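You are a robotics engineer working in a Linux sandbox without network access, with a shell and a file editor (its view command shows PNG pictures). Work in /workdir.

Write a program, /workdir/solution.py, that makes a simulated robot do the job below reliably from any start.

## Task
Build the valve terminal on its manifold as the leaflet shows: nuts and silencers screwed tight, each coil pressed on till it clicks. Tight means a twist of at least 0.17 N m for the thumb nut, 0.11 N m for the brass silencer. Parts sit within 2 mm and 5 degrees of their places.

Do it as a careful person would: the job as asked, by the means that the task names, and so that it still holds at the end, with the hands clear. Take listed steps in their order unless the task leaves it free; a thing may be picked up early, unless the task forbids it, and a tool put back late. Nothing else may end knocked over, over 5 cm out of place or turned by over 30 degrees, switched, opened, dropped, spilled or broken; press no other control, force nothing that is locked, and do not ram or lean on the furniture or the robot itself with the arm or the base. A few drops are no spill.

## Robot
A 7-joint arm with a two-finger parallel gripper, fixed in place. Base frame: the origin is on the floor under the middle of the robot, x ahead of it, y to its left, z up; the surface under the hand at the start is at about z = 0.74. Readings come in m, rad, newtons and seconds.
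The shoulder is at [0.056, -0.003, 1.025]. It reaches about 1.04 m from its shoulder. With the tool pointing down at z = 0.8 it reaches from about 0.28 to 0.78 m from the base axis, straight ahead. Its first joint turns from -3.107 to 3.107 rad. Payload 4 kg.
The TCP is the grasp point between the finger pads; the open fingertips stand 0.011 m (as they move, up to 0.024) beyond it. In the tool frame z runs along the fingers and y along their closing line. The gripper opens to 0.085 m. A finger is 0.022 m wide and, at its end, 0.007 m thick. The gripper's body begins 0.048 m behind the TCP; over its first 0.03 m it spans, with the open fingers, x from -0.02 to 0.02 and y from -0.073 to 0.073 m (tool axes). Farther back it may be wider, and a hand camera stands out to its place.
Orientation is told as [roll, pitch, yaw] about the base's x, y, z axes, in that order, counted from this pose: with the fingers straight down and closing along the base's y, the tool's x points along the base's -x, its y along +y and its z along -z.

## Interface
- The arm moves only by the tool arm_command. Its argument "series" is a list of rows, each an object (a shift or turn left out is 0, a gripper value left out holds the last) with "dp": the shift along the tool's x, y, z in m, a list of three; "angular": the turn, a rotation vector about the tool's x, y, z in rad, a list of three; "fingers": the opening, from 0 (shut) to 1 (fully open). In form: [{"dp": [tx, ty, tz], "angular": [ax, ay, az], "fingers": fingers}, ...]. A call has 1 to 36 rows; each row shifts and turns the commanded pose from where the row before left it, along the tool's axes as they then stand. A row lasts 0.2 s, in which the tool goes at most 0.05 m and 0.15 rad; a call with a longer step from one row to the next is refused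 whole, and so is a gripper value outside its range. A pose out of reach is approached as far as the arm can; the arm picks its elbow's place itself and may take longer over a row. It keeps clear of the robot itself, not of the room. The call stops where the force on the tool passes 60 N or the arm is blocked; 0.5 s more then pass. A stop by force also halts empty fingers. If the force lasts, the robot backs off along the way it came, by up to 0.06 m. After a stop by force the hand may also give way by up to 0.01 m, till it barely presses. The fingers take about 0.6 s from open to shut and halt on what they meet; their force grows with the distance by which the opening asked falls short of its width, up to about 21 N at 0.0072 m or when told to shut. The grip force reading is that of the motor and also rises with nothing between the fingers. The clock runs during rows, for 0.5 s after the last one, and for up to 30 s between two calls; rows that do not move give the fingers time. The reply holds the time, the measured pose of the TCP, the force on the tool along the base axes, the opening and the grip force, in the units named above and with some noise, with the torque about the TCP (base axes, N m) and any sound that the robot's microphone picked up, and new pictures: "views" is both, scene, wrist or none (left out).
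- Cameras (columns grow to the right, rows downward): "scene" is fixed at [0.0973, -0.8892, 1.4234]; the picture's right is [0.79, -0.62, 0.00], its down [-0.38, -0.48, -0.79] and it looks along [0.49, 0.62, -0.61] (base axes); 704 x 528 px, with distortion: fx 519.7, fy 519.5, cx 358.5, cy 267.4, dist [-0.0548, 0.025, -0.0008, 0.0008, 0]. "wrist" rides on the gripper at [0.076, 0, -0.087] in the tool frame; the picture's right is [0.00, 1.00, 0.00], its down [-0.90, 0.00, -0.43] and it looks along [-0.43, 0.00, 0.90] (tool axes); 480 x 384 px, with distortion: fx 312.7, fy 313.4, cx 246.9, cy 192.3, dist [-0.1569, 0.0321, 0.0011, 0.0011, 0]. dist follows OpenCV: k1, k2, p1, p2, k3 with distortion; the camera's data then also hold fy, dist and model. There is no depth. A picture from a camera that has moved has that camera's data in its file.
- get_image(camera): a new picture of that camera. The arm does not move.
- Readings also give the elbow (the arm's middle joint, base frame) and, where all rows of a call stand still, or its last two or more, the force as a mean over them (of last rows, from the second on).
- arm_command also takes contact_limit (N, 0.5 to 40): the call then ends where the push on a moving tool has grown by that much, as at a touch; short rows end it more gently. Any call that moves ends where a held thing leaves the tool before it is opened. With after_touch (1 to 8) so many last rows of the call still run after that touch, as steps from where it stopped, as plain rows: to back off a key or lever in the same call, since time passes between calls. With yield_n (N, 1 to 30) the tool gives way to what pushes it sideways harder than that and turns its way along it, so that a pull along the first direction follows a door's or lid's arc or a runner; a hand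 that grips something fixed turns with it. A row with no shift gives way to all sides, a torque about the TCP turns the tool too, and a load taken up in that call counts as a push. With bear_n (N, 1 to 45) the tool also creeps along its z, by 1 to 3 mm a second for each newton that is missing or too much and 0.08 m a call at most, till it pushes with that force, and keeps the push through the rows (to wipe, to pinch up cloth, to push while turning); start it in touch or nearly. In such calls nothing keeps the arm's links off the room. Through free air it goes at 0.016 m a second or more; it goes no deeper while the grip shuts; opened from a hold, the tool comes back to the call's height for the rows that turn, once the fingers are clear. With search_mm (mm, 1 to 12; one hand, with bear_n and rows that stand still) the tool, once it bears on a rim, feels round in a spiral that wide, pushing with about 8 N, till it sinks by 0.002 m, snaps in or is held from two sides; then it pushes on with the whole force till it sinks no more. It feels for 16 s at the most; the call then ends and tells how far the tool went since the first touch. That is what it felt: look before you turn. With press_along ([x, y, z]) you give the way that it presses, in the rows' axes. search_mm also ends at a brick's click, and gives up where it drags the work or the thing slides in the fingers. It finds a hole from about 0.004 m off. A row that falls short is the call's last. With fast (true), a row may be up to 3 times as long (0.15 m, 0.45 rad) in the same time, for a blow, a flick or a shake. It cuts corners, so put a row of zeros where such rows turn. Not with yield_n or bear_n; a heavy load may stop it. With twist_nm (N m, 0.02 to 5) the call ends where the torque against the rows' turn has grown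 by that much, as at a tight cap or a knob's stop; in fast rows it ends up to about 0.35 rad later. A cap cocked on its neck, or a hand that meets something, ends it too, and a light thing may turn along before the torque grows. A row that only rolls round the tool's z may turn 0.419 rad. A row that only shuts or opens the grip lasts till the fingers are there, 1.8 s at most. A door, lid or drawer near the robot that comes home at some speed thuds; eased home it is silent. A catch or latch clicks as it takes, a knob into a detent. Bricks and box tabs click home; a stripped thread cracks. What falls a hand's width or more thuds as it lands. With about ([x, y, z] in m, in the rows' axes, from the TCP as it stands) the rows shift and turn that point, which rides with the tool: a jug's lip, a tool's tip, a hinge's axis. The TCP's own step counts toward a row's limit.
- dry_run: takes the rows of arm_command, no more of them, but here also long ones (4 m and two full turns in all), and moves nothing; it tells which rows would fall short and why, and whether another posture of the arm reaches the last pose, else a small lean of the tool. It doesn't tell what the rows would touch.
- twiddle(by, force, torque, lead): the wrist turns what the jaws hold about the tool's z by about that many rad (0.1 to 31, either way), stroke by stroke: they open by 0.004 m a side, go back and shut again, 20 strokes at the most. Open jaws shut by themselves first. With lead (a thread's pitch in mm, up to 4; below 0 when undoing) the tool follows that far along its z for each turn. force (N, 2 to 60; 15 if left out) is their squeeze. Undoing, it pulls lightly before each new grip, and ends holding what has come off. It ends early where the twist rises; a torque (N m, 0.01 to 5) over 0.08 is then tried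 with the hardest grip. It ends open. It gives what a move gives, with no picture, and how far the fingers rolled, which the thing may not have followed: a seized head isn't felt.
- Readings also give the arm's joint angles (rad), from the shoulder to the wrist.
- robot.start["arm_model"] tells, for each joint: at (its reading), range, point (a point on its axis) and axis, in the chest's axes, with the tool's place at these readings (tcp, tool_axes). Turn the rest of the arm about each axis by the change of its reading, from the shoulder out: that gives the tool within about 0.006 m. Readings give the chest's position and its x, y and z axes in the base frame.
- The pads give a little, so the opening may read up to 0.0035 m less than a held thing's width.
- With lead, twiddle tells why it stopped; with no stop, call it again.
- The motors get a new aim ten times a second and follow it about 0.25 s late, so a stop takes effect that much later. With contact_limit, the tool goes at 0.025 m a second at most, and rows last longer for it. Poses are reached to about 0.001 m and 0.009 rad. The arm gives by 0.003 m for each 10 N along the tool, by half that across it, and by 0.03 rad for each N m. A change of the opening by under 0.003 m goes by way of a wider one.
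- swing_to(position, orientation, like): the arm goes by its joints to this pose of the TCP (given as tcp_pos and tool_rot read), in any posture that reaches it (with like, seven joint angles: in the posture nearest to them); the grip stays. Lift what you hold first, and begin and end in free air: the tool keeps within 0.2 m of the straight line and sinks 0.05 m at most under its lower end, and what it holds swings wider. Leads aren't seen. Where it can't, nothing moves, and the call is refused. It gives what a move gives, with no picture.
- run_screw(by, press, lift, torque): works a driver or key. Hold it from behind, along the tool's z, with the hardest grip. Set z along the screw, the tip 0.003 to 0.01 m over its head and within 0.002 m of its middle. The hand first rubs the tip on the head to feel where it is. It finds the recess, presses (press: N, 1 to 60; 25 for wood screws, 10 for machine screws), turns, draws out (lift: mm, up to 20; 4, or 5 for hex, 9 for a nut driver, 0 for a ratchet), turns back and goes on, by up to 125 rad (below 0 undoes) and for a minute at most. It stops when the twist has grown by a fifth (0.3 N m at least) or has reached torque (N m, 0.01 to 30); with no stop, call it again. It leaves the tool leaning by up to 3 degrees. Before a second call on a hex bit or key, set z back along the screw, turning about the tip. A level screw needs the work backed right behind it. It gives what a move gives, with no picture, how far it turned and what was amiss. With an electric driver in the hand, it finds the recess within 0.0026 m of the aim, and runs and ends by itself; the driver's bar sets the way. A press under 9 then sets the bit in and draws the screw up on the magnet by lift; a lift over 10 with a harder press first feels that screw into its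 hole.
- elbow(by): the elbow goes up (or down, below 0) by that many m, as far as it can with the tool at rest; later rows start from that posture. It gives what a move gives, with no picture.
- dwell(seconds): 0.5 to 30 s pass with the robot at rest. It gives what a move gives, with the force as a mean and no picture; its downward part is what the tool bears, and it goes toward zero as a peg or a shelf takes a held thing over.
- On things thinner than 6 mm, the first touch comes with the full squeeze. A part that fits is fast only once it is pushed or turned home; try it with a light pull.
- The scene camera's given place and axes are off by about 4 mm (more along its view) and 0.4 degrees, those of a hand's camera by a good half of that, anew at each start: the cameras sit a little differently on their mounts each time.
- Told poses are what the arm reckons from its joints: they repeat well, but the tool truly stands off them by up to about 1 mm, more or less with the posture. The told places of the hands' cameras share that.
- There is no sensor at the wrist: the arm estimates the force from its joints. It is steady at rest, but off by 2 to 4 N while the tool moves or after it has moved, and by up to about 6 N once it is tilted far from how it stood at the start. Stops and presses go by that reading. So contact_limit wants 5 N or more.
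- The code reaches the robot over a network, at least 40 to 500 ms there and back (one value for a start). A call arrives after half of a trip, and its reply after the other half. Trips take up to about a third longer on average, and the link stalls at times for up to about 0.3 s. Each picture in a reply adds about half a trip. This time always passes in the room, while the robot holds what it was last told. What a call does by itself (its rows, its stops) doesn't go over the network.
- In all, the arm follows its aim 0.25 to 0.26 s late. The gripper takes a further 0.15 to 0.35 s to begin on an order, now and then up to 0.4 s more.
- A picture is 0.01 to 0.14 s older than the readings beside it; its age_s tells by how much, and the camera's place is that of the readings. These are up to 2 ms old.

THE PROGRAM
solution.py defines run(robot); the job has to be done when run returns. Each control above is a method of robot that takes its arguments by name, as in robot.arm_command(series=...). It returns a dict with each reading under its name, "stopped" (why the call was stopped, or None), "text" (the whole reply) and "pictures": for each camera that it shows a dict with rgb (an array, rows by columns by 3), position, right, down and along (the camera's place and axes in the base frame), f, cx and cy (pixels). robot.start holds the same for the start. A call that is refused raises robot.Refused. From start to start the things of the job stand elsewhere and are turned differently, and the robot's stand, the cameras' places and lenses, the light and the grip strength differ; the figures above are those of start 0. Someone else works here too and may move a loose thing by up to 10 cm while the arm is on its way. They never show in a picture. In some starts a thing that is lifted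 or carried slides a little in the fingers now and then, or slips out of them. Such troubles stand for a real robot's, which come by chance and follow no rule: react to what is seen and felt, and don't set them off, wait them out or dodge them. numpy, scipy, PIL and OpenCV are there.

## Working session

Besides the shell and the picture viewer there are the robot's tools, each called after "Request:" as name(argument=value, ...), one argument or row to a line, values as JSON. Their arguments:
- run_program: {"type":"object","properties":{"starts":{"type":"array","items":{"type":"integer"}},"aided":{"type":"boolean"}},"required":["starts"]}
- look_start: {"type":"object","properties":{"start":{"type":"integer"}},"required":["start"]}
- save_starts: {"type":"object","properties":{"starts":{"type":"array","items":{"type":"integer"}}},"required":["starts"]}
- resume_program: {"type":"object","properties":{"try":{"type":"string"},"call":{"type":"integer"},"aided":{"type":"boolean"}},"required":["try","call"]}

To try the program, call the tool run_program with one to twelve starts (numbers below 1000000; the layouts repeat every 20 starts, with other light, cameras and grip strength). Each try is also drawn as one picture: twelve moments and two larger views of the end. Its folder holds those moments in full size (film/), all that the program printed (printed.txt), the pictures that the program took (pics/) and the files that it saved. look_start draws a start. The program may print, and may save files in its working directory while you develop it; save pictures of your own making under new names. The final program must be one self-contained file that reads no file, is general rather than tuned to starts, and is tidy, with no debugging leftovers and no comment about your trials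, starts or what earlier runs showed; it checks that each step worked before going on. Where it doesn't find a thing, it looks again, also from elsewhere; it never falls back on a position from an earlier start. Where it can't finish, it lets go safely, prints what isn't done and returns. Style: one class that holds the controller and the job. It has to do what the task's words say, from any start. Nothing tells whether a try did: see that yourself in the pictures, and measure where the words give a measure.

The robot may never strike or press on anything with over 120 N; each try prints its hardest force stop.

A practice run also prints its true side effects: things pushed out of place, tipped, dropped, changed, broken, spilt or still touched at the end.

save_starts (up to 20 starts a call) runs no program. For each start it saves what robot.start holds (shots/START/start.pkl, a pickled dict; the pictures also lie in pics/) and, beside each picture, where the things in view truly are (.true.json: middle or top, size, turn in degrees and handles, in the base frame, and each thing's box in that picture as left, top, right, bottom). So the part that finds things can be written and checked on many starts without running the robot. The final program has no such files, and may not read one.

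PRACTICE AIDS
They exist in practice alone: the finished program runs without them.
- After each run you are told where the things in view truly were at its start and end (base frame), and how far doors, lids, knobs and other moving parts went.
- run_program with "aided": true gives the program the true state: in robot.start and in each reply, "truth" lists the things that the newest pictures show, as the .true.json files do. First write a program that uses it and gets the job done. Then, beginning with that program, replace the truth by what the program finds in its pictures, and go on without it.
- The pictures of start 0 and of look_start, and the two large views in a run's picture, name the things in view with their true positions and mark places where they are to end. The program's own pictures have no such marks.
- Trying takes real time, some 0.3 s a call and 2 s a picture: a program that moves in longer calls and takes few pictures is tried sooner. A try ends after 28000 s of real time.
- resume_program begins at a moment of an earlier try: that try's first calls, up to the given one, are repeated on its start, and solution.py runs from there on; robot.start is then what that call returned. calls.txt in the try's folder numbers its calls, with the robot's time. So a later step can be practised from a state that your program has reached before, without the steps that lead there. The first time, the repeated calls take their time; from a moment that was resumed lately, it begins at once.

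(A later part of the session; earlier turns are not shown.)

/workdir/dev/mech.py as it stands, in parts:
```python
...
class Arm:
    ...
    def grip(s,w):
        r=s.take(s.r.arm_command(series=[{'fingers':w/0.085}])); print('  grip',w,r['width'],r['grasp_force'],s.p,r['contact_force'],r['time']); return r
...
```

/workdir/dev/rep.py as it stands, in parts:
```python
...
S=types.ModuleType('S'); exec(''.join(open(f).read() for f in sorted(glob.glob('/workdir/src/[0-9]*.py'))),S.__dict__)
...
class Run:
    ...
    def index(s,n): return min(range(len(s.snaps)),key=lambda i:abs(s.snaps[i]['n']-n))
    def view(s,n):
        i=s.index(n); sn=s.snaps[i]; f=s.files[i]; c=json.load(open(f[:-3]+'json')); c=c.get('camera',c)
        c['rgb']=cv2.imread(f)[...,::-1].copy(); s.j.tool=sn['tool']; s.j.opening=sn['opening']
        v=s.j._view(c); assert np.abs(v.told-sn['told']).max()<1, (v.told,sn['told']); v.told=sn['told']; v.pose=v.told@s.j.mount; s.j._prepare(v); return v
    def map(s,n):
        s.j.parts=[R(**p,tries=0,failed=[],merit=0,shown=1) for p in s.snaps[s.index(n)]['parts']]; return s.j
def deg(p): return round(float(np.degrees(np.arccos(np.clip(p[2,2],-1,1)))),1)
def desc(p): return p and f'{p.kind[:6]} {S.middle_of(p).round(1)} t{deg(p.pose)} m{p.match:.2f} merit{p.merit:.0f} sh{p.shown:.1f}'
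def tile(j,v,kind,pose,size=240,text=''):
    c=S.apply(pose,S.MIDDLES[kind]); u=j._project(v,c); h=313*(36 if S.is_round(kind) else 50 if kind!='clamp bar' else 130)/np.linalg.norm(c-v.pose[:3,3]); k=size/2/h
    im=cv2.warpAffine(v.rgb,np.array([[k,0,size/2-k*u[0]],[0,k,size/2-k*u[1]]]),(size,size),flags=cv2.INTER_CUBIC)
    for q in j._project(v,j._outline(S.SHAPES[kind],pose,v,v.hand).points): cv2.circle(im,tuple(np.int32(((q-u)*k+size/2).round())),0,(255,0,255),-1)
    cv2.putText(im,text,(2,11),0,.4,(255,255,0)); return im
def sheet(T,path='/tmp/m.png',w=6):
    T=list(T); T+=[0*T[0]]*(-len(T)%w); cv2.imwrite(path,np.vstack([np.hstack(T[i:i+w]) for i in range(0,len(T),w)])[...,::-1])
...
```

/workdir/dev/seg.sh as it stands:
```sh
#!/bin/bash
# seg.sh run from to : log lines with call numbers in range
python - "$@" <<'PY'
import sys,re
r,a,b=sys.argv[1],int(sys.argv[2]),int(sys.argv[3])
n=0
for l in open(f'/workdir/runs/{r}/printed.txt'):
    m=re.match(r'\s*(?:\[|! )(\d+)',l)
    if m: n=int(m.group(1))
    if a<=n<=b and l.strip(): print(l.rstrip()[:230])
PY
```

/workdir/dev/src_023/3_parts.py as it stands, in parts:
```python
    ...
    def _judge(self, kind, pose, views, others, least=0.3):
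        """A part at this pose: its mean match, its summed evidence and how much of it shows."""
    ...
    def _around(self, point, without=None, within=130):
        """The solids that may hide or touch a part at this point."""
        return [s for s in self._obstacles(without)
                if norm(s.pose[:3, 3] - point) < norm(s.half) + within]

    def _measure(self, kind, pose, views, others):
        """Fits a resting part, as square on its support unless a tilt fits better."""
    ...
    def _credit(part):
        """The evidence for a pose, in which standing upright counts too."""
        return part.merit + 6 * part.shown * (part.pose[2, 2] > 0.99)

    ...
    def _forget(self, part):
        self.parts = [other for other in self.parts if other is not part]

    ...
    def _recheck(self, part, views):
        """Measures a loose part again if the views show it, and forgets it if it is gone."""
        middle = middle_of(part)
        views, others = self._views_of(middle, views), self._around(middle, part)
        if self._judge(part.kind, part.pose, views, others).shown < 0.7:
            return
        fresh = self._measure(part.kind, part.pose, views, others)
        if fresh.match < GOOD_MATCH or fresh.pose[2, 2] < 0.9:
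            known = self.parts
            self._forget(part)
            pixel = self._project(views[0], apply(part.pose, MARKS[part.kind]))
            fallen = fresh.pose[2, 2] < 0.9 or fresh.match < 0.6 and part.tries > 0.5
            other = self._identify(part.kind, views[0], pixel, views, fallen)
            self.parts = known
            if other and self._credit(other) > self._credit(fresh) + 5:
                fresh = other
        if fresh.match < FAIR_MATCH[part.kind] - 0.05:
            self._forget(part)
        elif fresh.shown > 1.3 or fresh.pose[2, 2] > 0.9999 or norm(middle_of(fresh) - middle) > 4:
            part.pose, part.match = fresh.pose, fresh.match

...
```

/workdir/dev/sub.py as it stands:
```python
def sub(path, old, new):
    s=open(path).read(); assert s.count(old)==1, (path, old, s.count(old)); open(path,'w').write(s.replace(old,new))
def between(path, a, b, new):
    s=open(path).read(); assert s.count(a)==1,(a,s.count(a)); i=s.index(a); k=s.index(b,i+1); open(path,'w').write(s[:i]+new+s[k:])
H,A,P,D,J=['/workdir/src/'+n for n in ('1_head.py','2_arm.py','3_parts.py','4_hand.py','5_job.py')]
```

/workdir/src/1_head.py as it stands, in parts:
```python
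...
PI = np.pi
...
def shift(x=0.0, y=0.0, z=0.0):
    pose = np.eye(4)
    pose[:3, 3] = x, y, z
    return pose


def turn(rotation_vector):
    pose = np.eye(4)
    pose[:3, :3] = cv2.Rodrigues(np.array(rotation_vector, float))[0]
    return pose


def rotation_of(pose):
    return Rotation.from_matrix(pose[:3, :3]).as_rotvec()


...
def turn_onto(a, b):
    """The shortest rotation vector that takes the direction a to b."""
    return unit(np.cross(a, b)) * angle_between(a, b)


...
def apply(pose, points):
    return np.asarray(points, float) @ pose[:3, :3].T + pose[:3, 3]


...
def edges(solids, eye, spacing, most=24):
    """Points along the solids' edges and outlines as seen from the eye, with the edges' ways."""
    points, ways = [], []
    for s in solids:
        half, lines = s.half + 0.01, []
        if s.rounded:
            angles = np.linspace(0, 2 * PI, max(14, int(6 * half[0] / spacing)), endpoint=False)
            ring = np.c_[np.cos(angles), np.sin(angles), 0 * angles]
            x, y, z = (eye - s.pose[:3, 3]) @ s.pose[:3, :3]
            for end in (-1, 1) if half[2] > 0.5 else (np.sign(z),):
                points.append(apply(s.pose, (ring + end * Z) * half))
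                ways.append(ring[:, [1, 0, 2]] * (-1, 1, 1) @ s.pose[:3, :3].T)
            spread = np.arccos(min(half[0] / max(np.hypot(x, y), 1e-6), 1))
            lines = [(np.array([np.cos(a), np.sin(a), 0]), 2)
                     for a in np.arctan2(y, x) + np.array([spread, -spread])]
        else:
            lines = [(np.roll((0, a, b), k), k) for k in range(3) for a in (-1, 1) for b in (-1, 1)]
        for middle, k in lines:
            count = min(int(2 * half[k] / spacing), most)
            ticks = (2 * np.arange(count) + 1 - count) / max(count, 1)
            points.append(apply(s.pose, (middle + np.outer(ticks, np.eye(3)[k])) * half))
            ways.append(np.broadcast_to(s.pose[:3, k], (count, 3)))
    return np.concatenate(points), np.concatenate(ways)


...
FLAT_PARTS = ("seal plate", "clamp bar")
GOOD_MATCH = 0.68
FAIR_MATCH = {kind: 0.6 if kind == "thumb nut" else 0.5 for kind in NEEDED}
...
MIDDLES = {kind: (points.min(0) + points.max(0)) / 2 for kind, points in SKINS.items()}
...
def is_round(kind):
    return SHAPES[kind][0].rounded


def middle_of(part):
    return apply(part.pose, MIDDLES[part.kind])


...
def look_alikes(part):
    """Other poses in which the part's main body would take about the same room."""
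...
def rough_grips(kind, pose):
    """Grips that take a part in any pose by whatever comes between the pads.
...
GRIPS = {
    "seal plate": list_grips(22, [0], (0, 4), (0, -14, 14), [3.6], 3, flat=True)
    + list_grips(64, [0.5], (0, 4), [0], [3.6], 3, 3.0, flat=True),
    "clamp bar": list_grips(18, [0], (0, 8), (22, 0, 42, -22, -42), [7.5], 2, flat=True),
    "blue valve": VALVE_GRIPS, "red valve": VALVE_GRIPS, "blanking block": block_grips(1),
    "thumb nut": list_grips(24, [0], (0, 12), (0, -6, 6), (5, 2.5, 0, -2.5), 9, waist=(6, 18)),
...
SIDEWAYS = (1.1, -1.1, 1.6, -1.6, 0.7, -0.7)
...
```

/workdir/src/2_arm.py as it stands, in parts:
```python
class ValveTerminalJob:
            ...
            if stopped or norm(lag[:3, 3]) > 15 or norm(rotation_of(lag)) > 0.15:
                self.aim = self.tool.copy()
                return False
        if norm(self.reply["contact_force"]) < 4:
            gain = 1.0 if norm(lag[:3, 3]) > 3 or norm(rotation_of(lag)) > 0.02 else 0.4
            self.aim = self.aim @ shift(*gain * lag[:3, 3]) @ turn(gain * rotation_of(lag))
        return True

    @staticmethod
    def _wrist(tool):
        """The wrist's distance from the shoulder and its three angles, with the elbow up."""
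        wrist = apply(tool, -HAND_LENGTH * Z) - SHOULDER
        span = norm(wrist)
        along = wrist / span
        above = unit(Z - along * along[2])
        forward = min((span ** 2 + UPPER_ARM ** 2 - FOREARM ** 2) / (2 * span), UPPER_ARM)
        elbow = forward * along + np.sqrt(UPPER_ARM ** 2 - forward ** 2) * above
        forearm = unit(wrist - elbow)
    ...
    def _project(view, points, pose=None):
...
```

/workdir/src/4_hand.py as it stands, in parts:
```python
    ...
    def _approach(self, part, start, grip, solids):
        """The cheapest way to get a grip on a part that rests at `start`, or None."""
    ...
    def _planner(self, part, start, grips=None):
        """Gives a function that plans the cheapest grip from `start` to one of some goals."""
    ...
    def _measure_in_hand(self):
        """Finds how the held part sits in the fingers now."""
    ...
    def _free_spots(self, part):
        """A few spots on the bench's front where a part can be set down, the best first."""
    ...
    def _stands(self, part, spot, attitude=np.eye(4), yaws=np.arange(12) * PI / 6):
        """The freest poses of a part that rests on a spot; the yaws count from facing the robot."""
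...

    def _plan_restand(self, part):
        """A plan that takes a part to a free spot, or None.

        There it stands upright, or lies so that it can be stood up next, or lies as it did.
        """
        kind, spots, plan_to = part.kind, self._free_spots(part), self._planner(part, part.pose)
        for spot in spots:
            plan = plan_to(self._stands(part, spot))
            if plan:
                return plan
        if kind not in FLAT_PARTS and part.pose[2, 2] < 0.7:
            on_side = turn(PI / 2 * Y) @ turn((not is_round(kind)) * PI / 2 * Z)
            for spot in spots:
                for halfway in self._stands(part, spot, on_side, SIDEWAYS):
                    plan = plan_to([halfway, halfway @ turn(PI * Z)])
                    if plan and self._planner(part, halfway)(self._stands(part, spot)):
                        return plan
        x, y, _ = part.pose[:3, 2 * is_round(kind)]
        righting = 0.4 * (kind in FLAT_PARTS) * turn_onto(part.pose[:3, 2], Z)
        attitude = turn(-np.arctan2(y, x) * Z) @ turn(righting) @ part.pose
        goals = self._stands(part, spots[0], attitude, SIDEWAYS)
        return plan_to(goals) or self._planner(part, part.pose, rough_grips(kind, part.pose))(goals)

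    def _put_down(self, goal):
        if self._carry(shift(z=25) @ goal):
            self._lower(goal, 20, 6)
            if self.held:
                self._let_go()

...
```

```bash
cd /workdir; export OMP_NUM_THREADS=1 OPENBLAS_NUM_THREADS=1; cat > /tmp/t1.py <<'E'
import sys; sys.path.insert(0,'/workdir/dev')
from rep import *
r=Run('024_start94'); j=r.map(1046); j.failed_grips=[]
p=[q for q in j.parts if q.kind=='blanking block'][0]; print(desc(p), 'yaw', np.degrees(np.arctan2(p.pose[1,0],p.pose[0,0])), 'bearing', np.degrees(np.arctan2(p.pose[1,3],p.pose[0,3])))
kind=p.kind; spots=j._free_spots(p); print(spots)
on_side = S.turn(S.PI / 2 * S.Y) @ S.turn(S.PI / 2 * S.Z)
print(on_side)
plan_to=j._planner(p,p.pose)
for spot in spots:
    for h in j._stands(p,spot,on_side,S.SIDEWAYS):
        t=time.time(); pl=plan_to([h,h@S.turn(S.PI*S.Z)]); p2=j._planner(p,h)(j._stands(p,spot))
        print(spot.round(), np.degrees(np.arctan2(h[1,0],h[0,0])).round(), deg(h), pl and round(pl.cost,1), p2 and round(p2.cost,1), round(time.time()-t,1))
here=j._around(p.pose[:3,3],p,280)
for g in S.GRIPS[kind]:
    a=j._approach(p,p.pose,g,here)
    if a: print(g.width,g.anchor.round(),round(a.cost,1),round(g.cost,1),180-deg(p.pose@a.twin@g.pose), (g.pose[:3,2]).round(2))
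E
timeout 500 python /tmp/t1.py
```

```text
blanki [380.1 399.5 753.1] t180.0 m0.76 merit0 sh1.0 yaw 163.39586994990492 bearing 46.42405176533872
[array([380.04, 399.51, 740.1 ]), array([380.15, 519.51, 740.1 ]), array([480.1 , 459.42, 740.1 ])]
[[ 0. -0.  1.  0.]
 [ 1.  0.  0.  0.]
 [-0.  1.  0.  0.]
 [ 0.  0.  0.  1.]]
[380. 400. 740.] 19.0 90.0 None 3.8 0.7
[380. 400. 740.] -107.0 90.0 None 3.2 0.4
[380. 400. 740.] 48.0 90.0 None 2.8 0.3
[380. 400. 740.] -135.0 90.0 None 2.6 0.3
[380. 400. 740.] -3.0 90.0 None 4.9 0.3
[380. 400. 740.] -84.0 90.0 None 3.8 0.4
[380. 520. 740.] 27.0 90.0 None 3.0 0.4
[380. 520. 740.] -99.0 90.0 None 2.8 0.3
[380. 520. 740.] 55.0 90.0 None 2.5 0.2
[380. 520. 740.] -128.0 90.0 None 2.6 0.2
[380. 520. 740.] 4.0 90.0 None 4.1 0.2
[380. 520. 740.] -76.0 90.0 None 3.5 0.4
[480. 459. 740.] 17.0 90.0 None 3.0 0.3
[480. 459. 740.] -109.0 90.0 None 2.8 0.4
[480. 459. 740.] 45.0 90.0 None 2.6 0.3
[480. 459. 740.] -138.0 90.0 None 2.6 0.2
[480. 459. 740.] -6.0 90.0 None 4.1 0.4
[480. 459. 740.] -86.0 90.0 None 3.5 0.4
22 [-1.  0. 12.] 1.3 4.8 60.0 [0.87 0.   0.5 ]
22 [-5.  0. 10.] 0.7 5.1 60.0 [0.87 0.   0.5 ]
22 [-8.  0.  8.] 1.5 5.4 60.0 [0.87 0.   0.5 ]
22 [14.  0. 13.] 1.4 5.2 60.0 [0.87 0.   0.5 ]
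22 [10.  0. 10.] 0.7 5.5 60.0 [0.87 0.   0.5 ]
22 [7. 0. 9.] 0.6 5.8 60.0 [0.87 0.   0.5 ]
22 [-16.   0.  12.] 2.3 5.2 60.0 [0.87 0.   0.5 ]
22 [-20.   0.  10.] 1.6 5.5 60.0 [0.87 0.   0.5 ]
22 [-23.   0.   8.] 1.5 5.8 60.0 [0.87 0.   0.5 ]
```

```bash
cd /workdir; export OMP_NUM_THREADS=1 OPENBLAS_NUM_THREADS=1; cat > /tmp/t2.py <<'E'
import sys; sys.path.insert(0,'/workdir/dev')
from rep import *
T=[]
for name,ns,m in (('024_start94',(462,465),462),('024_start94',(387,390),387),('024_start91',(356,359),356),('024_start91',(884,887),884),('024_start94',(484,487),484),('024_start91',(378,381),378)):
    r=Run(name); j=r.map(m); j.failed_grips=[]
    p=[q for q in j.parts if q.kind=='blanking block'][0]
    V=[r.view(n) for n in ns]; mid=S.middle_of(p); others=j._around(mid,p)
    print(name,ns,[r.snaps[r.index(n)]['n'] for n in ns], desc(p))
    f=j._measure(p.kind,p.pose,V,others)
    for k,pose in enumerate([f.pose]+S.look_alikes(f)):
        g=j._measure(p.kind,pose,V,others); print('   ',k,desc(g),g.pose[:3,2].round(1), round(j._credit(g)))
    for v in V:
        T.append(tile(j,v,p.kind,f.pose,260,f'{name[-2:]} {ns}'))
        v2=R(**vars(v)); im=tile(j,v,p.kind,S.shift(z=0)@f.pose,260); 
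        c=S.apply(f.pose,S.MIDDLES[p.kind]); u=j._project(v,c); h=313*50/np.linalg.norm(c-v.pose[:3,3]); k=130/h
        raw=cv2.warpAffine(v.rgb,np.array([[k,0,130-k*u[0]],[0,k,130-k*u[1]]]),(260,260),flags=cv2.INTER_CUBIC); T.append(np.uint8(255*(raw/255.)**.55))
sheet(T,w=4)
E
timeout 500 python /tmp/t2.py
```

```text
024_start94 (462, 465) [462, 465] blanki [380.4 400.  751.5] t90.0 m0.74 merit0 sh1.0
    0 blanki [380.2 399.4 751. ] t90.0 m0.81 merit246 sh2.0 [ 0.3 -0.9 -0. ] 246
    1 blanki [380.3 399.6 750.1] t170.2 m0.41 merit75 sh2.0 [ 0.1 -0.2 -1. ] 75
    2 blanki [380.2 399.4 751. ] t90.0 m0.72 merit252 sh2.0 [-0.3  0.9  0. ] 252
    3 blanki [380.3 399.6 750.1] t9.8 m0.58 merit139 sh1.9 [-0.1  0.2  1. ] 139
024_start94 (387, 390) [387, 390] blanki [462.9 403.4 751. ] t90.0 m0.69 merit0 sh1.0
    0 blanki [463.2 403.3 751. ] t90.0 m0.74 merit382 sh2.0 [ 0.2 -1.   0. ] 382
    1 blanki [463.1 403.2 750.7] t170.3 m0.47 merit130 sh1.9 [ 0.   0.2 -1. ] 130
    2 blanki [463.2 403.3 751. ] t90.0 m0.77 merit282 sh2.0 [-0.2  1.  -0. ] 282
    3 blanki [463.1 403.1 750.5] t9.7 m0.62 merit180 sh1.9 [ 0.  -0.2  1. ] 180
024_start91 (356, 359) [356, 359] blanki [402.4 377.6 750.8] t90.0 m0.77 merit0 sh1.0
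    0 blanki [402.3 377.4 750.8] t90.0 m0.80 merit242 sh2.0 [-0.1  1.  -0. ] 242
    1 blanki [402.1 379.4 752.9] t180.0 m0.40 merit55 sh2.0 [ 0. -0. -1.] 55
    2 blanki [402.3 377.4 750.8] t90.0 m0.70 merit253 sh2.0 [ 0.1 -1.   0. ] 253
    3 blanki [402.4 377.4 750.5] t10.0 m0.57 merit125 sh2.0 [ 0.  -0.2  1. ] 125
024_start91 (884, 887) [884, 887] blanki [349.5 351.  754.4] t89.9 m0.87 merit0 sh1.0
    0 blanki [348.4 352.9 750.8] t90.0 m0.82 merit348 sh2.0 [ 0.3 -0.9  0. ] 348
    1 blanki [348.7 352.8 752.9] t180.0 m0.43 merit95 sh2.0 [ 0.  0. -1.] 95
    2 blanki [348.4 352.9 750.8] t90.0 m0.74 merit313 sh2.0 [-0.3  0.9 -0. ] 313
    3 blanki [348.8 352.8 752.9] t0.0 m0.54 merit123 sh2.0 [-0.  0.  1.] 135
024_start94 (484, 487) [484, 487] blanki [380.2 399.4 752.8] t0.2 m0.72 merit0 sh1.0
    0 blanki [380.  399.1 753.1] t0.0 m0.69 merit232 sh2.0 [-0.  0.  1.] 244
    1 blanki [380.3 399.1 755.3] t101.1 m0.67 merit230 sh2.0 [ 0.7 -0.7 -0.2] 230
    2 blanki [380.1 399.1 753.1] t180.0 m0.77 merit445 sh2.0 [ 0. -0. -1.] 445
    3 blanki [380.3 399.1 755.2] t78.8 m0.63 merit154 sh2.0 [-0.7  0.7  0.2] 154
024_start91 (378, 381) [381, 381] blanki [369.6 330.6 753.1] t0.1 m0.70 merit0 sh1.0
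    0 blanki [369.2 330.5 752.9] t0.0 m0.75 merit283 sh2.0 [0. 0. 1.] 295
    1 blanki [369.6 330.7 753.3] t100.3 m0.70 merit173 sh2.0 [ 0.6 -0.7 -0.2] 173
    2 blanki [369.3 330.5 752.9] t180.0 m0.82 merit520 sh2.0 [-0. -0. -1.] 520
    3 blanki [369.7 330.9 753. ] t79.8 m0.72 merit191 sh2.0 [-0.6  0.7  0.2] 191
```

View /tmp/m.png

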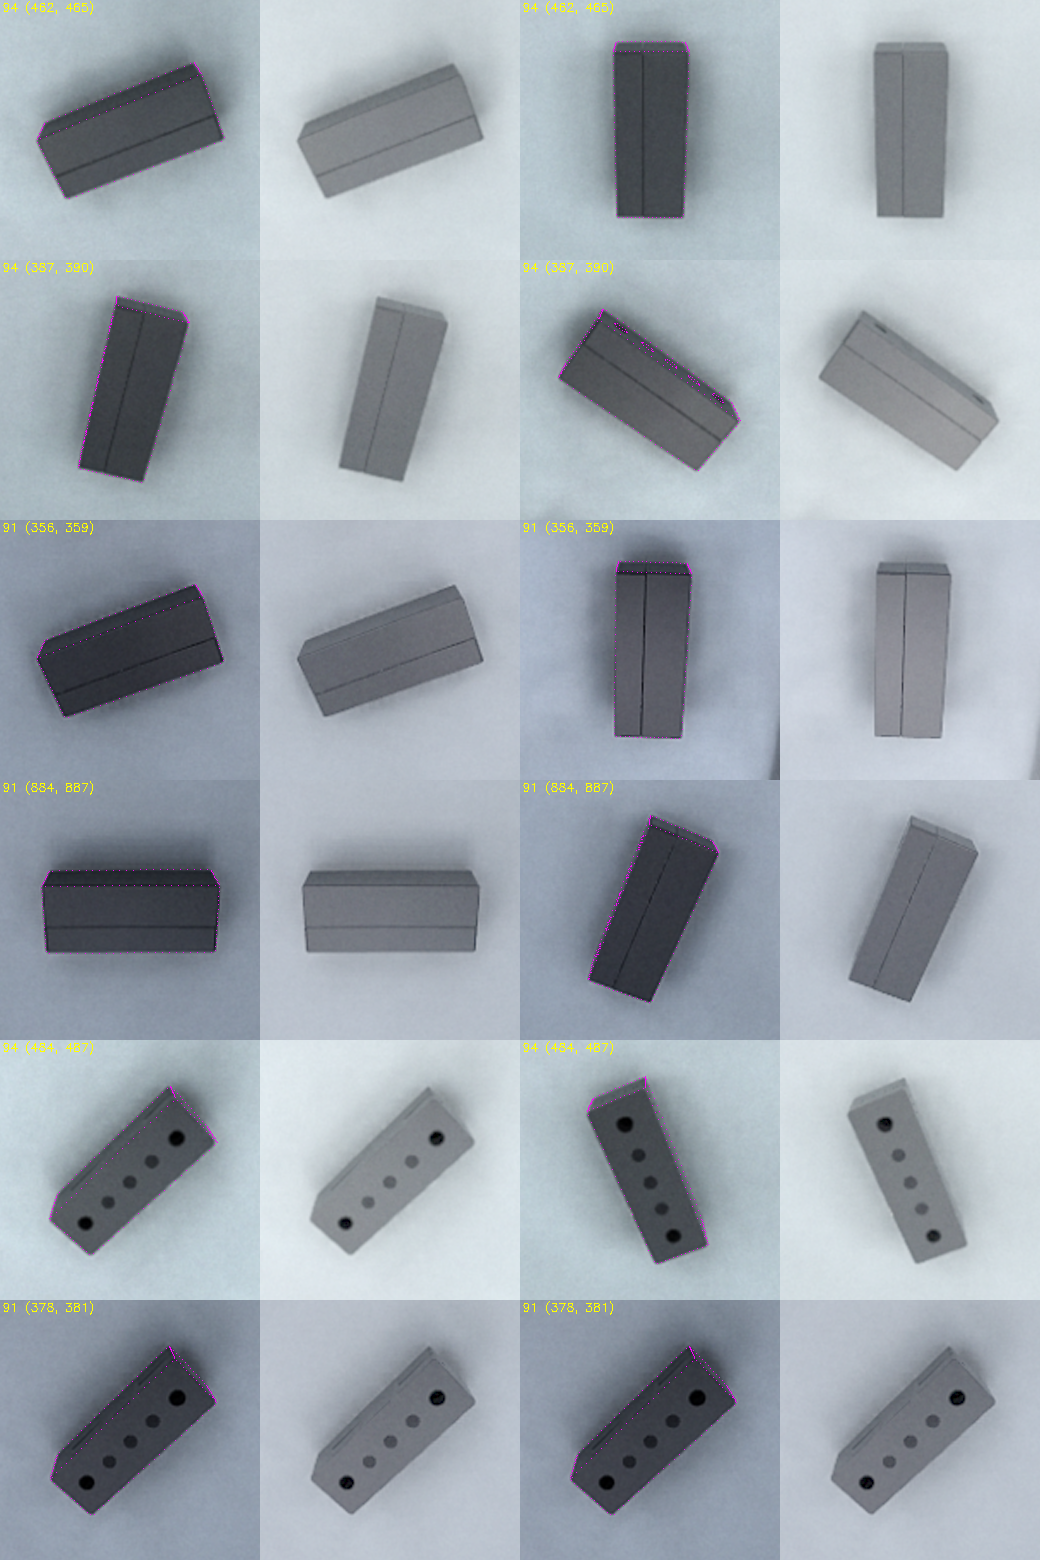

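```bash
cd /workdir; export OMP_NUM_THREADS=1 OPENBLAS_NUM_THREADS=1; cp -r src dev/src_024; cat dev/stock.py; (time timeout 280 python dev/stock.py 023_start60 023_start65 023_start77 023_start79) 2>&1 | tail -20 | cut -c1-220 > /tmp/stock_before.txt; cat /tmp/stock_before.txt
cat > /tmp/e.py <<'E'
import sys; sys.path.insert(0,'/workdir/dev')
from sub import *
sub(H,'''            for end in (-1, 1) if half[2] > 0.5 else (np.sign(z),):
''','''            facing = [np.sign(z)] * int(abs(z) > 0.4 * np.hypot(x, y))
            for end in (-1, 1) if half[2] > 0.5 else facing:
''')
sub(H,'''    """Points along the solids' edges and outlines as seen from the eye, with the edges' ways."""
''','''    """Points along the solids' edges and outlines as seen from the eye, with the edges' ways.

    A flat spot that is seen nearly edge-on is left out.
    """
''')
sub(P,'''        if fresh.match < GOOD_MATCH or fresh.pose[2, 2] < 0.9:
''','''        if part.tries > 0.5:
            alikes = [self._measure(part.kind, pose, views, others) for pose in look_alikes(fresh)]
            fresh = self._likeliest(fresh, [p for p in alikes if self._rests(p, others)])
        if fresh.match < GOOD_MATCH or fresh.pose[2, 2] < 0.9:
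''')
sub(P,'''            if other and self._credit(other) > self._credit(fresh) + 5:
                fresh = other
''','''            fresh = self._likeliest(fresh, [other] if other else [])
''')
sub(P,'''    @staticmethod
    def _rests(''','''    def _likeliest(self, believed, rivals):
        """The part as it is believed to lie, unless a rival pose is borne out clearly better."""
        best = max([believed] + rivals, key=self._credit)
        return best if self._credit(best) > 1.1 * self._credit(believed) + 5 else believed

    @staticmethod
    def _rests(''')
between(D,'    def _plan_restand(self, part):','    def _put_down(','''    def _plan_righting(self, part, start, spots):
        """A plan that stands a part upright, or lays it so that it can be stood up next; or None."""
        plan_to = self._planner(part, start)
        for spot in spots:
            plan = plan_to(self._stands(part, spot))
            if plan:
                return plan
        if part.kind not in FLAT_PARTS and start[2, 2] < 0.7:
            on_side = turn(PI / 2 * Y) @ turn((not is_round(part.kind)) * PI / 2 * Z)
            for spot in spots:
                for halfway in self._stands(part, spot, on_side, SIDEWAYS):
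                    plan = plan_to([halfway, halfway @ turn(PI * Z)])
                    if plan and self._planner(part, halfway)(self._stands(part, spot)):
                        return plan
        return None

    def _plan_shifting(self, part, spot):
        """A plan that takes a part to a spot as it lies, turned to be righted there; or None."""
        kind, pose = part.kind, part.pose
        x, y, _ = pose[:3, 1 if abs(pose[2, 2]) > 0.7 else 2]
        righting = 0.4 * (kind in FLAT_PARTS) * turn_onto(pose[:3, 2], Z)
        attitude = turn(-np.arctan2(y, x) * Z) @ turn(righting) @ pose
        goals = self._stands(part, spot, attitude, SIDEWAYS)
        goals = [goal for goal in goals if self._plan_righting(part, goal, [spot])] or goals
        return (self._planner(part, pose)(goals)
                or self._planner(part, pose, rough_grips(kind, pose))(goals))

    def _plan_restand(self, part):
        spots = self._free_spots(part)
        return self._plan_righting(part, part.pose, spots) or self._plan_shifting(part, spots[0])

''')
E
python /tmp/e.py; awk 'length>100' src/*.py
```

```text
"""Replays the first survey of saved tries and compares the stock with the try's own."""
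from rep import *
import os
for name in sys.argv[1:]:
    r=Run(name); j=r.j; st=pickle.load(open(sorted(glob.glob(r.dir+'/state*.pkl'),key=lambda f:int(f.split('state')[-1][:-4]))[0],'rb'))
    n=int(sorted(glob.glob(r.dir+'/state*.pkl'),key=lambda f:int(f.split('state')[-1][:-4]))[0].split('state')[-1][:-4])
    V=[r.view(s['n']) for s in r.snaps if s['n']<=n]
    c=json.load(open(r.dir+'/pics/000_scene.json')); c=c.get('camera',c); c['rgb']=cv2.imread(r.dir+'/pics/000_scene.png')[...,::-1].copy()
    j.robot=R(start={'pictures':{'scene':c}}); j.fixtures={k:v for k,v in j.fixtures.items() if k not in('rack','board')}; j.parts=[]; t=time.time()
    j._take_stock(V)
    same=lambda p,q:p.kind==q.kind and np.linalg.norm(S.middle_of(p)-S.middle_of(q))<2
    print(name,len(j.parts),len(st['parts']),round(time.time()-t),'new',[desc(p) for p in j.parts if not any(same(p,q) for q in st['parts'])],'gone',[desc(q) for q in st['parts'] if not any(same(p,q) for p in j.parts)],flush=True)
023_start60 19 19 36 new [] gone []
023_start65 19 19 36 new [] gone []
023_start77 19 19 34 new [] gone []
023_start79 19 19 35 new [] gone []

real	2m26.241s
user	2m24.691s
sys	0m0.287s
        """A plan that stands a part upright, or lays it so that it can be stood up next; or None."""
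```

```bash
cd /workdir; export OMP_NUM_THREADS=1 OPENBLAS_NUM_THREADS=1; cat > /tmp/e.py <<'E'
import sys; sys.path.insert(0,'/workdir/dev')
from sub import *
sub(D,'"""A plan that stands a part upright, or lays it so that it can be stood up next; or None."""','"""A plan that stands a part up, or lays it so that it can be stood up next; or None."""')
E
python /tmp/e.py
cat > /tmp/t2.py <<'E'
import sys; sys.path.insert(0,'/workdir/dev')
from rep import *
for name,ns,m in (('024_start94',(462,465),462),('024_start94',(387,390),387),('024_start91',(356,359),356),('024_start91',(884,887),884),('024_start94',(484,487),484),('024_start91',(381,),378)):
    r=Run(name); j=r.map(m); j.failed_grips=[]
    p=[q for q in j.parts if q.kind=='blanking block'][0]; p.tries=.8
    V=[r.view(n) for n in ns]; mid=S.middle_of(p); others=j._around(mid,p)
    f=j._measure(p.kind,p.pose,V,others)
    print(name,ns,desc(p),p.pose[:3,2].round(1),[round(j._credit(j._measure(p.kind,pose,V,others))) for pose in [f.pose]+S.look_alikes(f)])
    t=time.time(); j._recheck(p,V); print('   ->',desc(p),p.pose[:3,2].round(1),round(time.time()-t,1))
r=Run('024_start94'); j=r.map(1046); j.failed_grips=[]
p=[q for q in j.parts if q.kind=='blanking block'][0]
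for k in range(4):
    t=time.time(); pl=j._plan_restand(p); print(round(pl.cost,1),pl.grip.width,deg(pl.goal),pl.goal[:3,3].round(),round(time.time()-t,1)); p.pose=pl.goal
    if deg(p.pose)==0: break
E
timeout 500 python /tmp/t2.py
```

```text
024_start94 (462, 465) blanki [380.4 400.  751.5] t90.0 m0.74 merit0 sh1.0 [ 0.3 -0.9  0. ] [246, 75, 246, 139]
   -> blanki [380.2 399.4 751. ] t90.0 m0.81 merit0 sh1.0 [ 0.3 -0.9 -0. ] 5.4
024_start94 (387, 390) blanki [462.9 403.4 751. ] t90.0 m0.69 merit0 sh1.0 [ 0.2 -1.   0. ] [282, 130, 282, 180]
   -> blanki [463.2 403.3 751. ] t90.0 m0.77 merit0 sh1.0 [ 0.2 -1.   0. ] 6.1
024_start91 (356, 359) blanki [402.4 377.6 750.8] t90.0 m0.77 merit0 sh1.0 [-0.1  1.  -0. ] [242, 55, 242, 125]
   -> blanki [402.3 377.4 750.8] t90.0 m0.80 merit0 sh1.0 [-0.1  1.  -0. ] 5.4
024_start91 (884, 887) blanki [349.5 351.  754.4] t89.9 m0.87 merit0 sh1.0 [ 0.3 -1.   0. ] [292, 95, 298, 136]
   -> blanki [348.4 352.9 750.8] t90.0 m0.82 merit0 sh1.0 [ 0.3 -0.9  0. ] 4.5
024_start94 (484, 487) blanki [380.2 399.4 752.8] t0.2 m0.72 merit0 sh1.0 [-0.  0.  1.] [244, 154, 445, 154]
   -> blanki [380.1 399.1 753.1] t180.0 m0.77 merit0 sh1.0 [ 0. -0. -1.] 3.4
024_start91 (381,) blanki [369.6 330.6 753.1] t0.1 m0.70 merit0 sh1.0 [0. 0. 1.] [148, 85, 260, 89]
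   -> blanki [369.6 330.6 753.1] t0.1 m0.70 merit0 sh1.0 [0. 0. 1.] 3.1
0.5 65 180.0 [380. 400. 766.] 5.7
5.5 64 90.0 [376. 412. 751.] 0.7
3.8 64 0.0 [380. 400. 740.] 0.4
```

```bash
cd /workdir; export OMP_NUM_THREADS=1 OPENBLAS_NUM_THREADS=1; cat > /tmp/e.py <<'E'
import sys; sys.path.insert(0,'/workdir/dev')
from sub import *
sub(P,'''        if fresh.match < FAIR_MATCH[part.kind] - 0.05:
            self._forget(part)
        elif fresh.shown > 1.3 or fresh.pose[2, 2] > 0.9999 or norm(middle_of(fresh) - middle) > 4:
''','''        stands = abs(fresh.pose[2, 2]) > 0.9999
        if fresh.match < FAIR_MATCH[part.kind] - 0.05:
            self._forget(part)
        elif fresh.shown > 1.3 or stands or norm(middle_of(fresh) - middle) > 4:
''')
E
python /tmp/e.py
cat > dev/alike.py <<'E'
"""Margins between the believed pose and its look-alikes at every final plan."""
from rep import *
import re
for name in sys.argv[1:]:
    r=Run(name); out=[]
    for l in open(r.dir+'/printed.txt'):
        m=re.match(r'\[(\d+) \d+\] plan (\w+ \w+) \[([^\]]*)\] tilt 0.0 .*final c',l)
        if not m or m.group(2) in S.FLAT_PARTS or 'valve' in m.group(2): continue
        n=int(m.group(1)); c=np.array(m.group(3).split(),float); j=r.map(n+3)
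        ps=[q for q in j.parts if q.kind==m.group(2) and np.linalg.norm(S.middle_of(q)-c)<4]
        if not ps: continue
        p=ps[0]; V=[r.view(n)]; others=j._around(c,p); f=j._measure(p.kind,p.pose,V,others)
        al=[j._measure(p.kind,pose,V,others) for pose in S.look_alikes(f)]; al=[a for a in al if j._rests(a,others)]
        b=j._likeliest(f,al)
        out.append(f"{p.kind[:3]} {j._credit(f):.0f}/{max([j._credit(a) for a in al],default=0):.0f}"+(f' FLIP@{n} t{deg(b.pose)}' if b is not f else ''))
    print(name,'; '.join(out),flush=True)
E
cd dev; timeout 560 python alike.py 023_start60 023_start61 023_start62 023_start64 023_start65 023_start68 023_start71 023_start72 023_start76 023_start77 023_start78 023_start79
```

```text
023_start60 thu 52/33; thu 45/20; sol 145/98; sol 165/117; sol 155/106; sol 166/0; bra 200/35; bra 196/37
023_start61 bla 68/16; thu 41/24; thu 59/48; sol 140/124; sol 160/128; sol 163/130; sol 162/125; bra 190/20
023_start62 bla 64/82 FLIP@206 t90.0; thu 53/8; thu 24/4; sol 138/94; sol 176/0; sol 159/140; sol 175/130; bra 186/32; bra 195/45
023_start64 bla 136/105; thu 43/27; thu 64/50; thu 45/16; sol 167/129; sol 161/114; sol 180/0; sol 157/112; bra 168/37; bra 204/30
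023_start65 thu 42/26; thu 43/24; sol 152/100; sol 129/87; sol 164/120; sol 156/104; sol 170/120; bra 196/42; bra 200/43
023_start68 bla 123/90; thu 20/3; thu 53/35; sol 163/142; sol 171/135; sol 170/129; sol 177/0; bra 196/48; bra 195/47
023_start71 bla 133/112; thu 49/11; thu 45/37; sol 140/105; sol 172/110; sol 181/126; sol 164/116; bra 187/43; bra 189/32
023_start72 bla 140/125; thu 57/35; thu 58/39; sol 141/109; sol 163/131; sol 169/117; sol 178/130; bra 165/28; bra 197/26
023_start76 bla 114/92; thu 31/9; thu 58/44; sol 150/94; sol 158/0; sol 170/106; sol 189/0; bra 194/39; bra 193/38
023_start77 bla 98/46; thu 19/3; thu 61/53; sol 120/0; sol 172/123; sol 159/121; sol 176/113; sol 171/107; bra 194/25; bra 199/30
023_start78 bla 132/101; thu 44/25; thu 57/46; sol 101/0; sol 110/73; sol 146/103; sol 154/134; bra 197/46; bra 195/40
023_start79 bla 108/75; thu 60/52; thu 64/54; sol 177/0; sol 167/115; sol 176/121; sol 175/126; bra 193/38; bra 189/42
```

```bash
cd /workdir; export OMP_NUM_THREADS=1 OPENBLAS_NUM_THREADS=1; dev/seg.sh 023_start62 200 225 | cut -c1-150; cat > /tmp/t3.py <<'E'
import sys; sys.path.insert(0,'/workdir/dev')
from rep import *
r=Run('023_start62'); j=r.map(209); p=[q for q in j.parts if q.kind=='blanking block'][0]; V=[r.view(206)]; others=j._around(S.middle_of(p),p)
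f=j._measure(p.kind,p.pose,V,others); T=[]
for pose in [f.pose]+S.look_alikes(f):
    g=j._measure(p.kind,pose,V,others); print(desc(g)); T.append(tile(j,V[0],p.kind,g.pose,300))
sheet(T,w=4)
E
timeout 100 python /tmp/t3.py
```

```text
[203 318] seated True 0.84 [ 0.7 -0.5 -0.4]
[203 318] CHECK red valve
[206 321] plan blanking block [504. 265. 761.] tilt 0.0 m0.72 final c0.3 w64/82 a[-0. -0. 14.] lean0>0 g0
[209 327]   hover True
[212 333]   shut w64.1 g21.0 tip759.2 (1.1, False) [-1.3, -0.2, 1.3]
[213 334] pick True w64.1 [0.4 0.  0.1]
[216 339]   hand 0.63 [-0.8  0.2 -0.8]
[218 343]   lower -0.4 xy [0.  0.1] [-1.4, 0.7, 4.2] False
[222 348] seated True 0.81 [ 0.4  0.2 -0.4]
[222 348] CHECK blanking block
[225 352] plan blue valve [369. 382. 763.] tilt 0.0 m0.81 final c0.2 w64/82 a[-0.  0. 14.] lean0>0 g0
blanki [504.8 265.4 761.1] t0.0 m0.59 merit58 sh1.0
blanki [507.  265.6 763.7] t90.0 m0.68 merit82 sh1.0
blanki [504.8 265.4 761.1] t180.0 m0.46 merit44 sh1.0
blanki [507.  265.6 763.6] t90.0 m0.68 merit82 sh1.0
```

View /tmp/m.png

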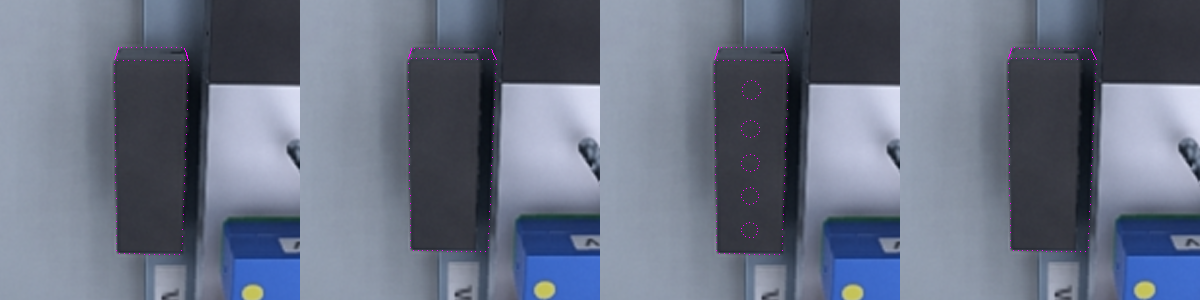

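```bash
cd /workdir; export OMP_NUM_THREADS=1 OPENBLAS_NUM_THREADS=1; cat dev/hand1.py; grep -h "  hand" runs/024_start*/printed.txt runs/023_start*/printed.txt | awk '{s=$0; gsub(/[\[\]]/," ",s); split(s,a," "); if (a[7]>5 || a[7]<-5) print}' | cut -c1-110
```

```text
"""Replays the in-hand measurements of saved tries; prints those that differ from the grip before or from the try's."""
from rep import *
import re
from numpy.linalg import inv
for name in sys.argv[1:]:
    r=Run(name); j=r.j; L=open(r.dir+'/printed.txt').read()
    for m in re.finditer(r'\[(\d+) \d+\]   hand ([\d.-]+) \[(.*?)\](.*)',L):
        n=int(m.group(1)); old=np.array([float(x) for x in m.group(3).split()]); sn=r.snaps[r.index(n)]
        if not sn['held']: continue
        kind,grip,anch=sn['held']
        if np.abs(old).max()<1.5 and float(m.group(2))>.45 and kind!='solenoid coil': continue
        v=r.view(n); j._snap=lambda:v; p=j.held=R(kind=kind,grip=grip,anchor=anch); j._measure_in_hand()
        pose=j.tool@p.grip; d=np.r_[S.apply(p.grip,anch)-S.apply(grip,anch),np.degrees(S.rotation_of(p.grip@inv(grip)))][[0,2,4]].round(1)
        c=S.apply(pose,S.MIDDLES[kind]); T=[t for t in sn['truth'] if t['name']==kind]; e=''
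        if T:
            t=min(T,key=lambda t:np.linalg.norm(np.array(t['centre'])*1000-c)); e=(np.array(t['centre'])*1000-c).round(1); e=f'{e} t{t["tilt"]}' if np.abs(e).max()<30 else ''
        if np.abs(old).max()>1.5 or np.abs(d).max()>1.5 or float(m.group(2))<.45: print(name[2:],n,kind[:7],m.group(2),old,m.group(4).strip(),'->',round(j._judge(kind,pose,[v],[],.1).match,2),d,e,flush=True)
[251 536]   hand 0.70 [  0.4  -1.  -10.5] true[-0.6 -0.5  0.4] t169
[874 1429]   hand 0.68 [ 0.6  0.6 15.9] true[-0.8  1.6 -0.4] t90
[396 735]   hand 0.83 [0.3 1.4 6.2] true[  1.3   2.5 -19.9] t174
[656 1234]   hand 0.42 [ 0.5 -2.5 17.3] true[ 0.3 -2.9 -4.1] t88
[746 1474]   hand 0.78 [-1.   1.4  9.2] 
[402 644]   hand 0.79 [ 0.5  2.4 17.2] true[-0.5 -0.4  2.1] t0
[590 1069]   hand 0.70 [ 0.5  0.5 18.2] 
[500 908]   hand 0.61 [0.9 0.6 9.2] 
[218 339]   hand 0.73 [-1.   0.8  8.8] 
[531 1015]   hand 0.62 [-0.1  2.1  9.2] 
```

```bash
cd /workdir; export OMP_NUM_THREADS=1 OPENBLAS_NUM_THREADS=1; grep "  hand" runs/024_start*/printed.txt runs/023_start*/printed.txt | awk '{s=$0; sub(/^[^:]*:/,"",s); gsub(/[\[\]]/," ",s); split(s,a," "); if (a[7]>5 || a[7]<-5) {split($0,b,"/"); print b[2], a[1]}}' > /tmp/cases.txt; cat > /tmp/t4.py <<'E'
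import sys; sys.path.insert(0,'/workdir/dev')
from rep import *
from numpy.linalg import inv
T=[]
for l in open('/tmp/cases.txt'):
    name,n=l.split(); n=int(n); r=Run(name); j=r.j; sn=r.snaps[r.index(n)]; kind,grip,anch=sn['held']
    v=r.view(n); j._snap=lambda:v; p=j.held=R(kind=kind,grip=grip,anchor=anch); j._measure_in_hand()
    pose=j.tool@p.grip; d=np.r_[S.apply(p.grip,anch)-S.apply(grip,anch),np.degrees(S.rotation_of(p.grip@inv(grip)))][[0,2,4]].round(1)
    print(name,n,kind,d,round(j._judge(kind,pose,[v],[],.1).match,2),round(j._judge(kind,j.tool@grip,[v],[],.1).match,2),'lean',180-deg(j.tool),'w',round(j.opening))
    T+= [tile(j,v,kind,j.tool@grip,260,f'{name} {n} exp'),tile(j,v,kind,pose,260,'fit')]
sheet(T,w=6)
E
timeout 300 python /tmp/t4.py
```

```text
024_start80 251 seal plate [  0.4  -1.  -10.5] 0.7 0.5 lean 15.099999999999994 w 64
024_start91 874 blanking block [ 0.6  0.6 15.9] 0.68 0.48 lean 44.69999999999999 w 64
024_start93 396 blue valve [0.1 1.6 9. ] 0.8 0.43 lean 44.80000000000001 w 64
024_start93 656 solenoid coil [ 0.5 -2.5 17.3] 0.42 0.21 lean 17.099999999999994 w 28
024_start93 746 solenoid coil [-1.   1.4  9.2] 0.78 0.5 lean 44.900000000000006 w 22
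024_start94 402 blanking block [-0.8  2.4  3.8] 0.76 0.49 lean 45.0 w 64
023_start71 590 solenoid coil [ 0.6  0.5 18.2] 0.69 0.2 lean 59.900000000000006 w 22
023_start76 500 solenoid coil [-0.1  0.1 -0.5] 0.61 0.61 lean 0.19999999999998863 w 22
023_start77 218 red valve [-1.   0.8  8.8] 0.73 0.62 lean 44.80000000000001 w 64
023_start79 531 solenoid coil [-0.1  0.1 -0.4] 0.63 0.63 lean 0.0 w 22
```

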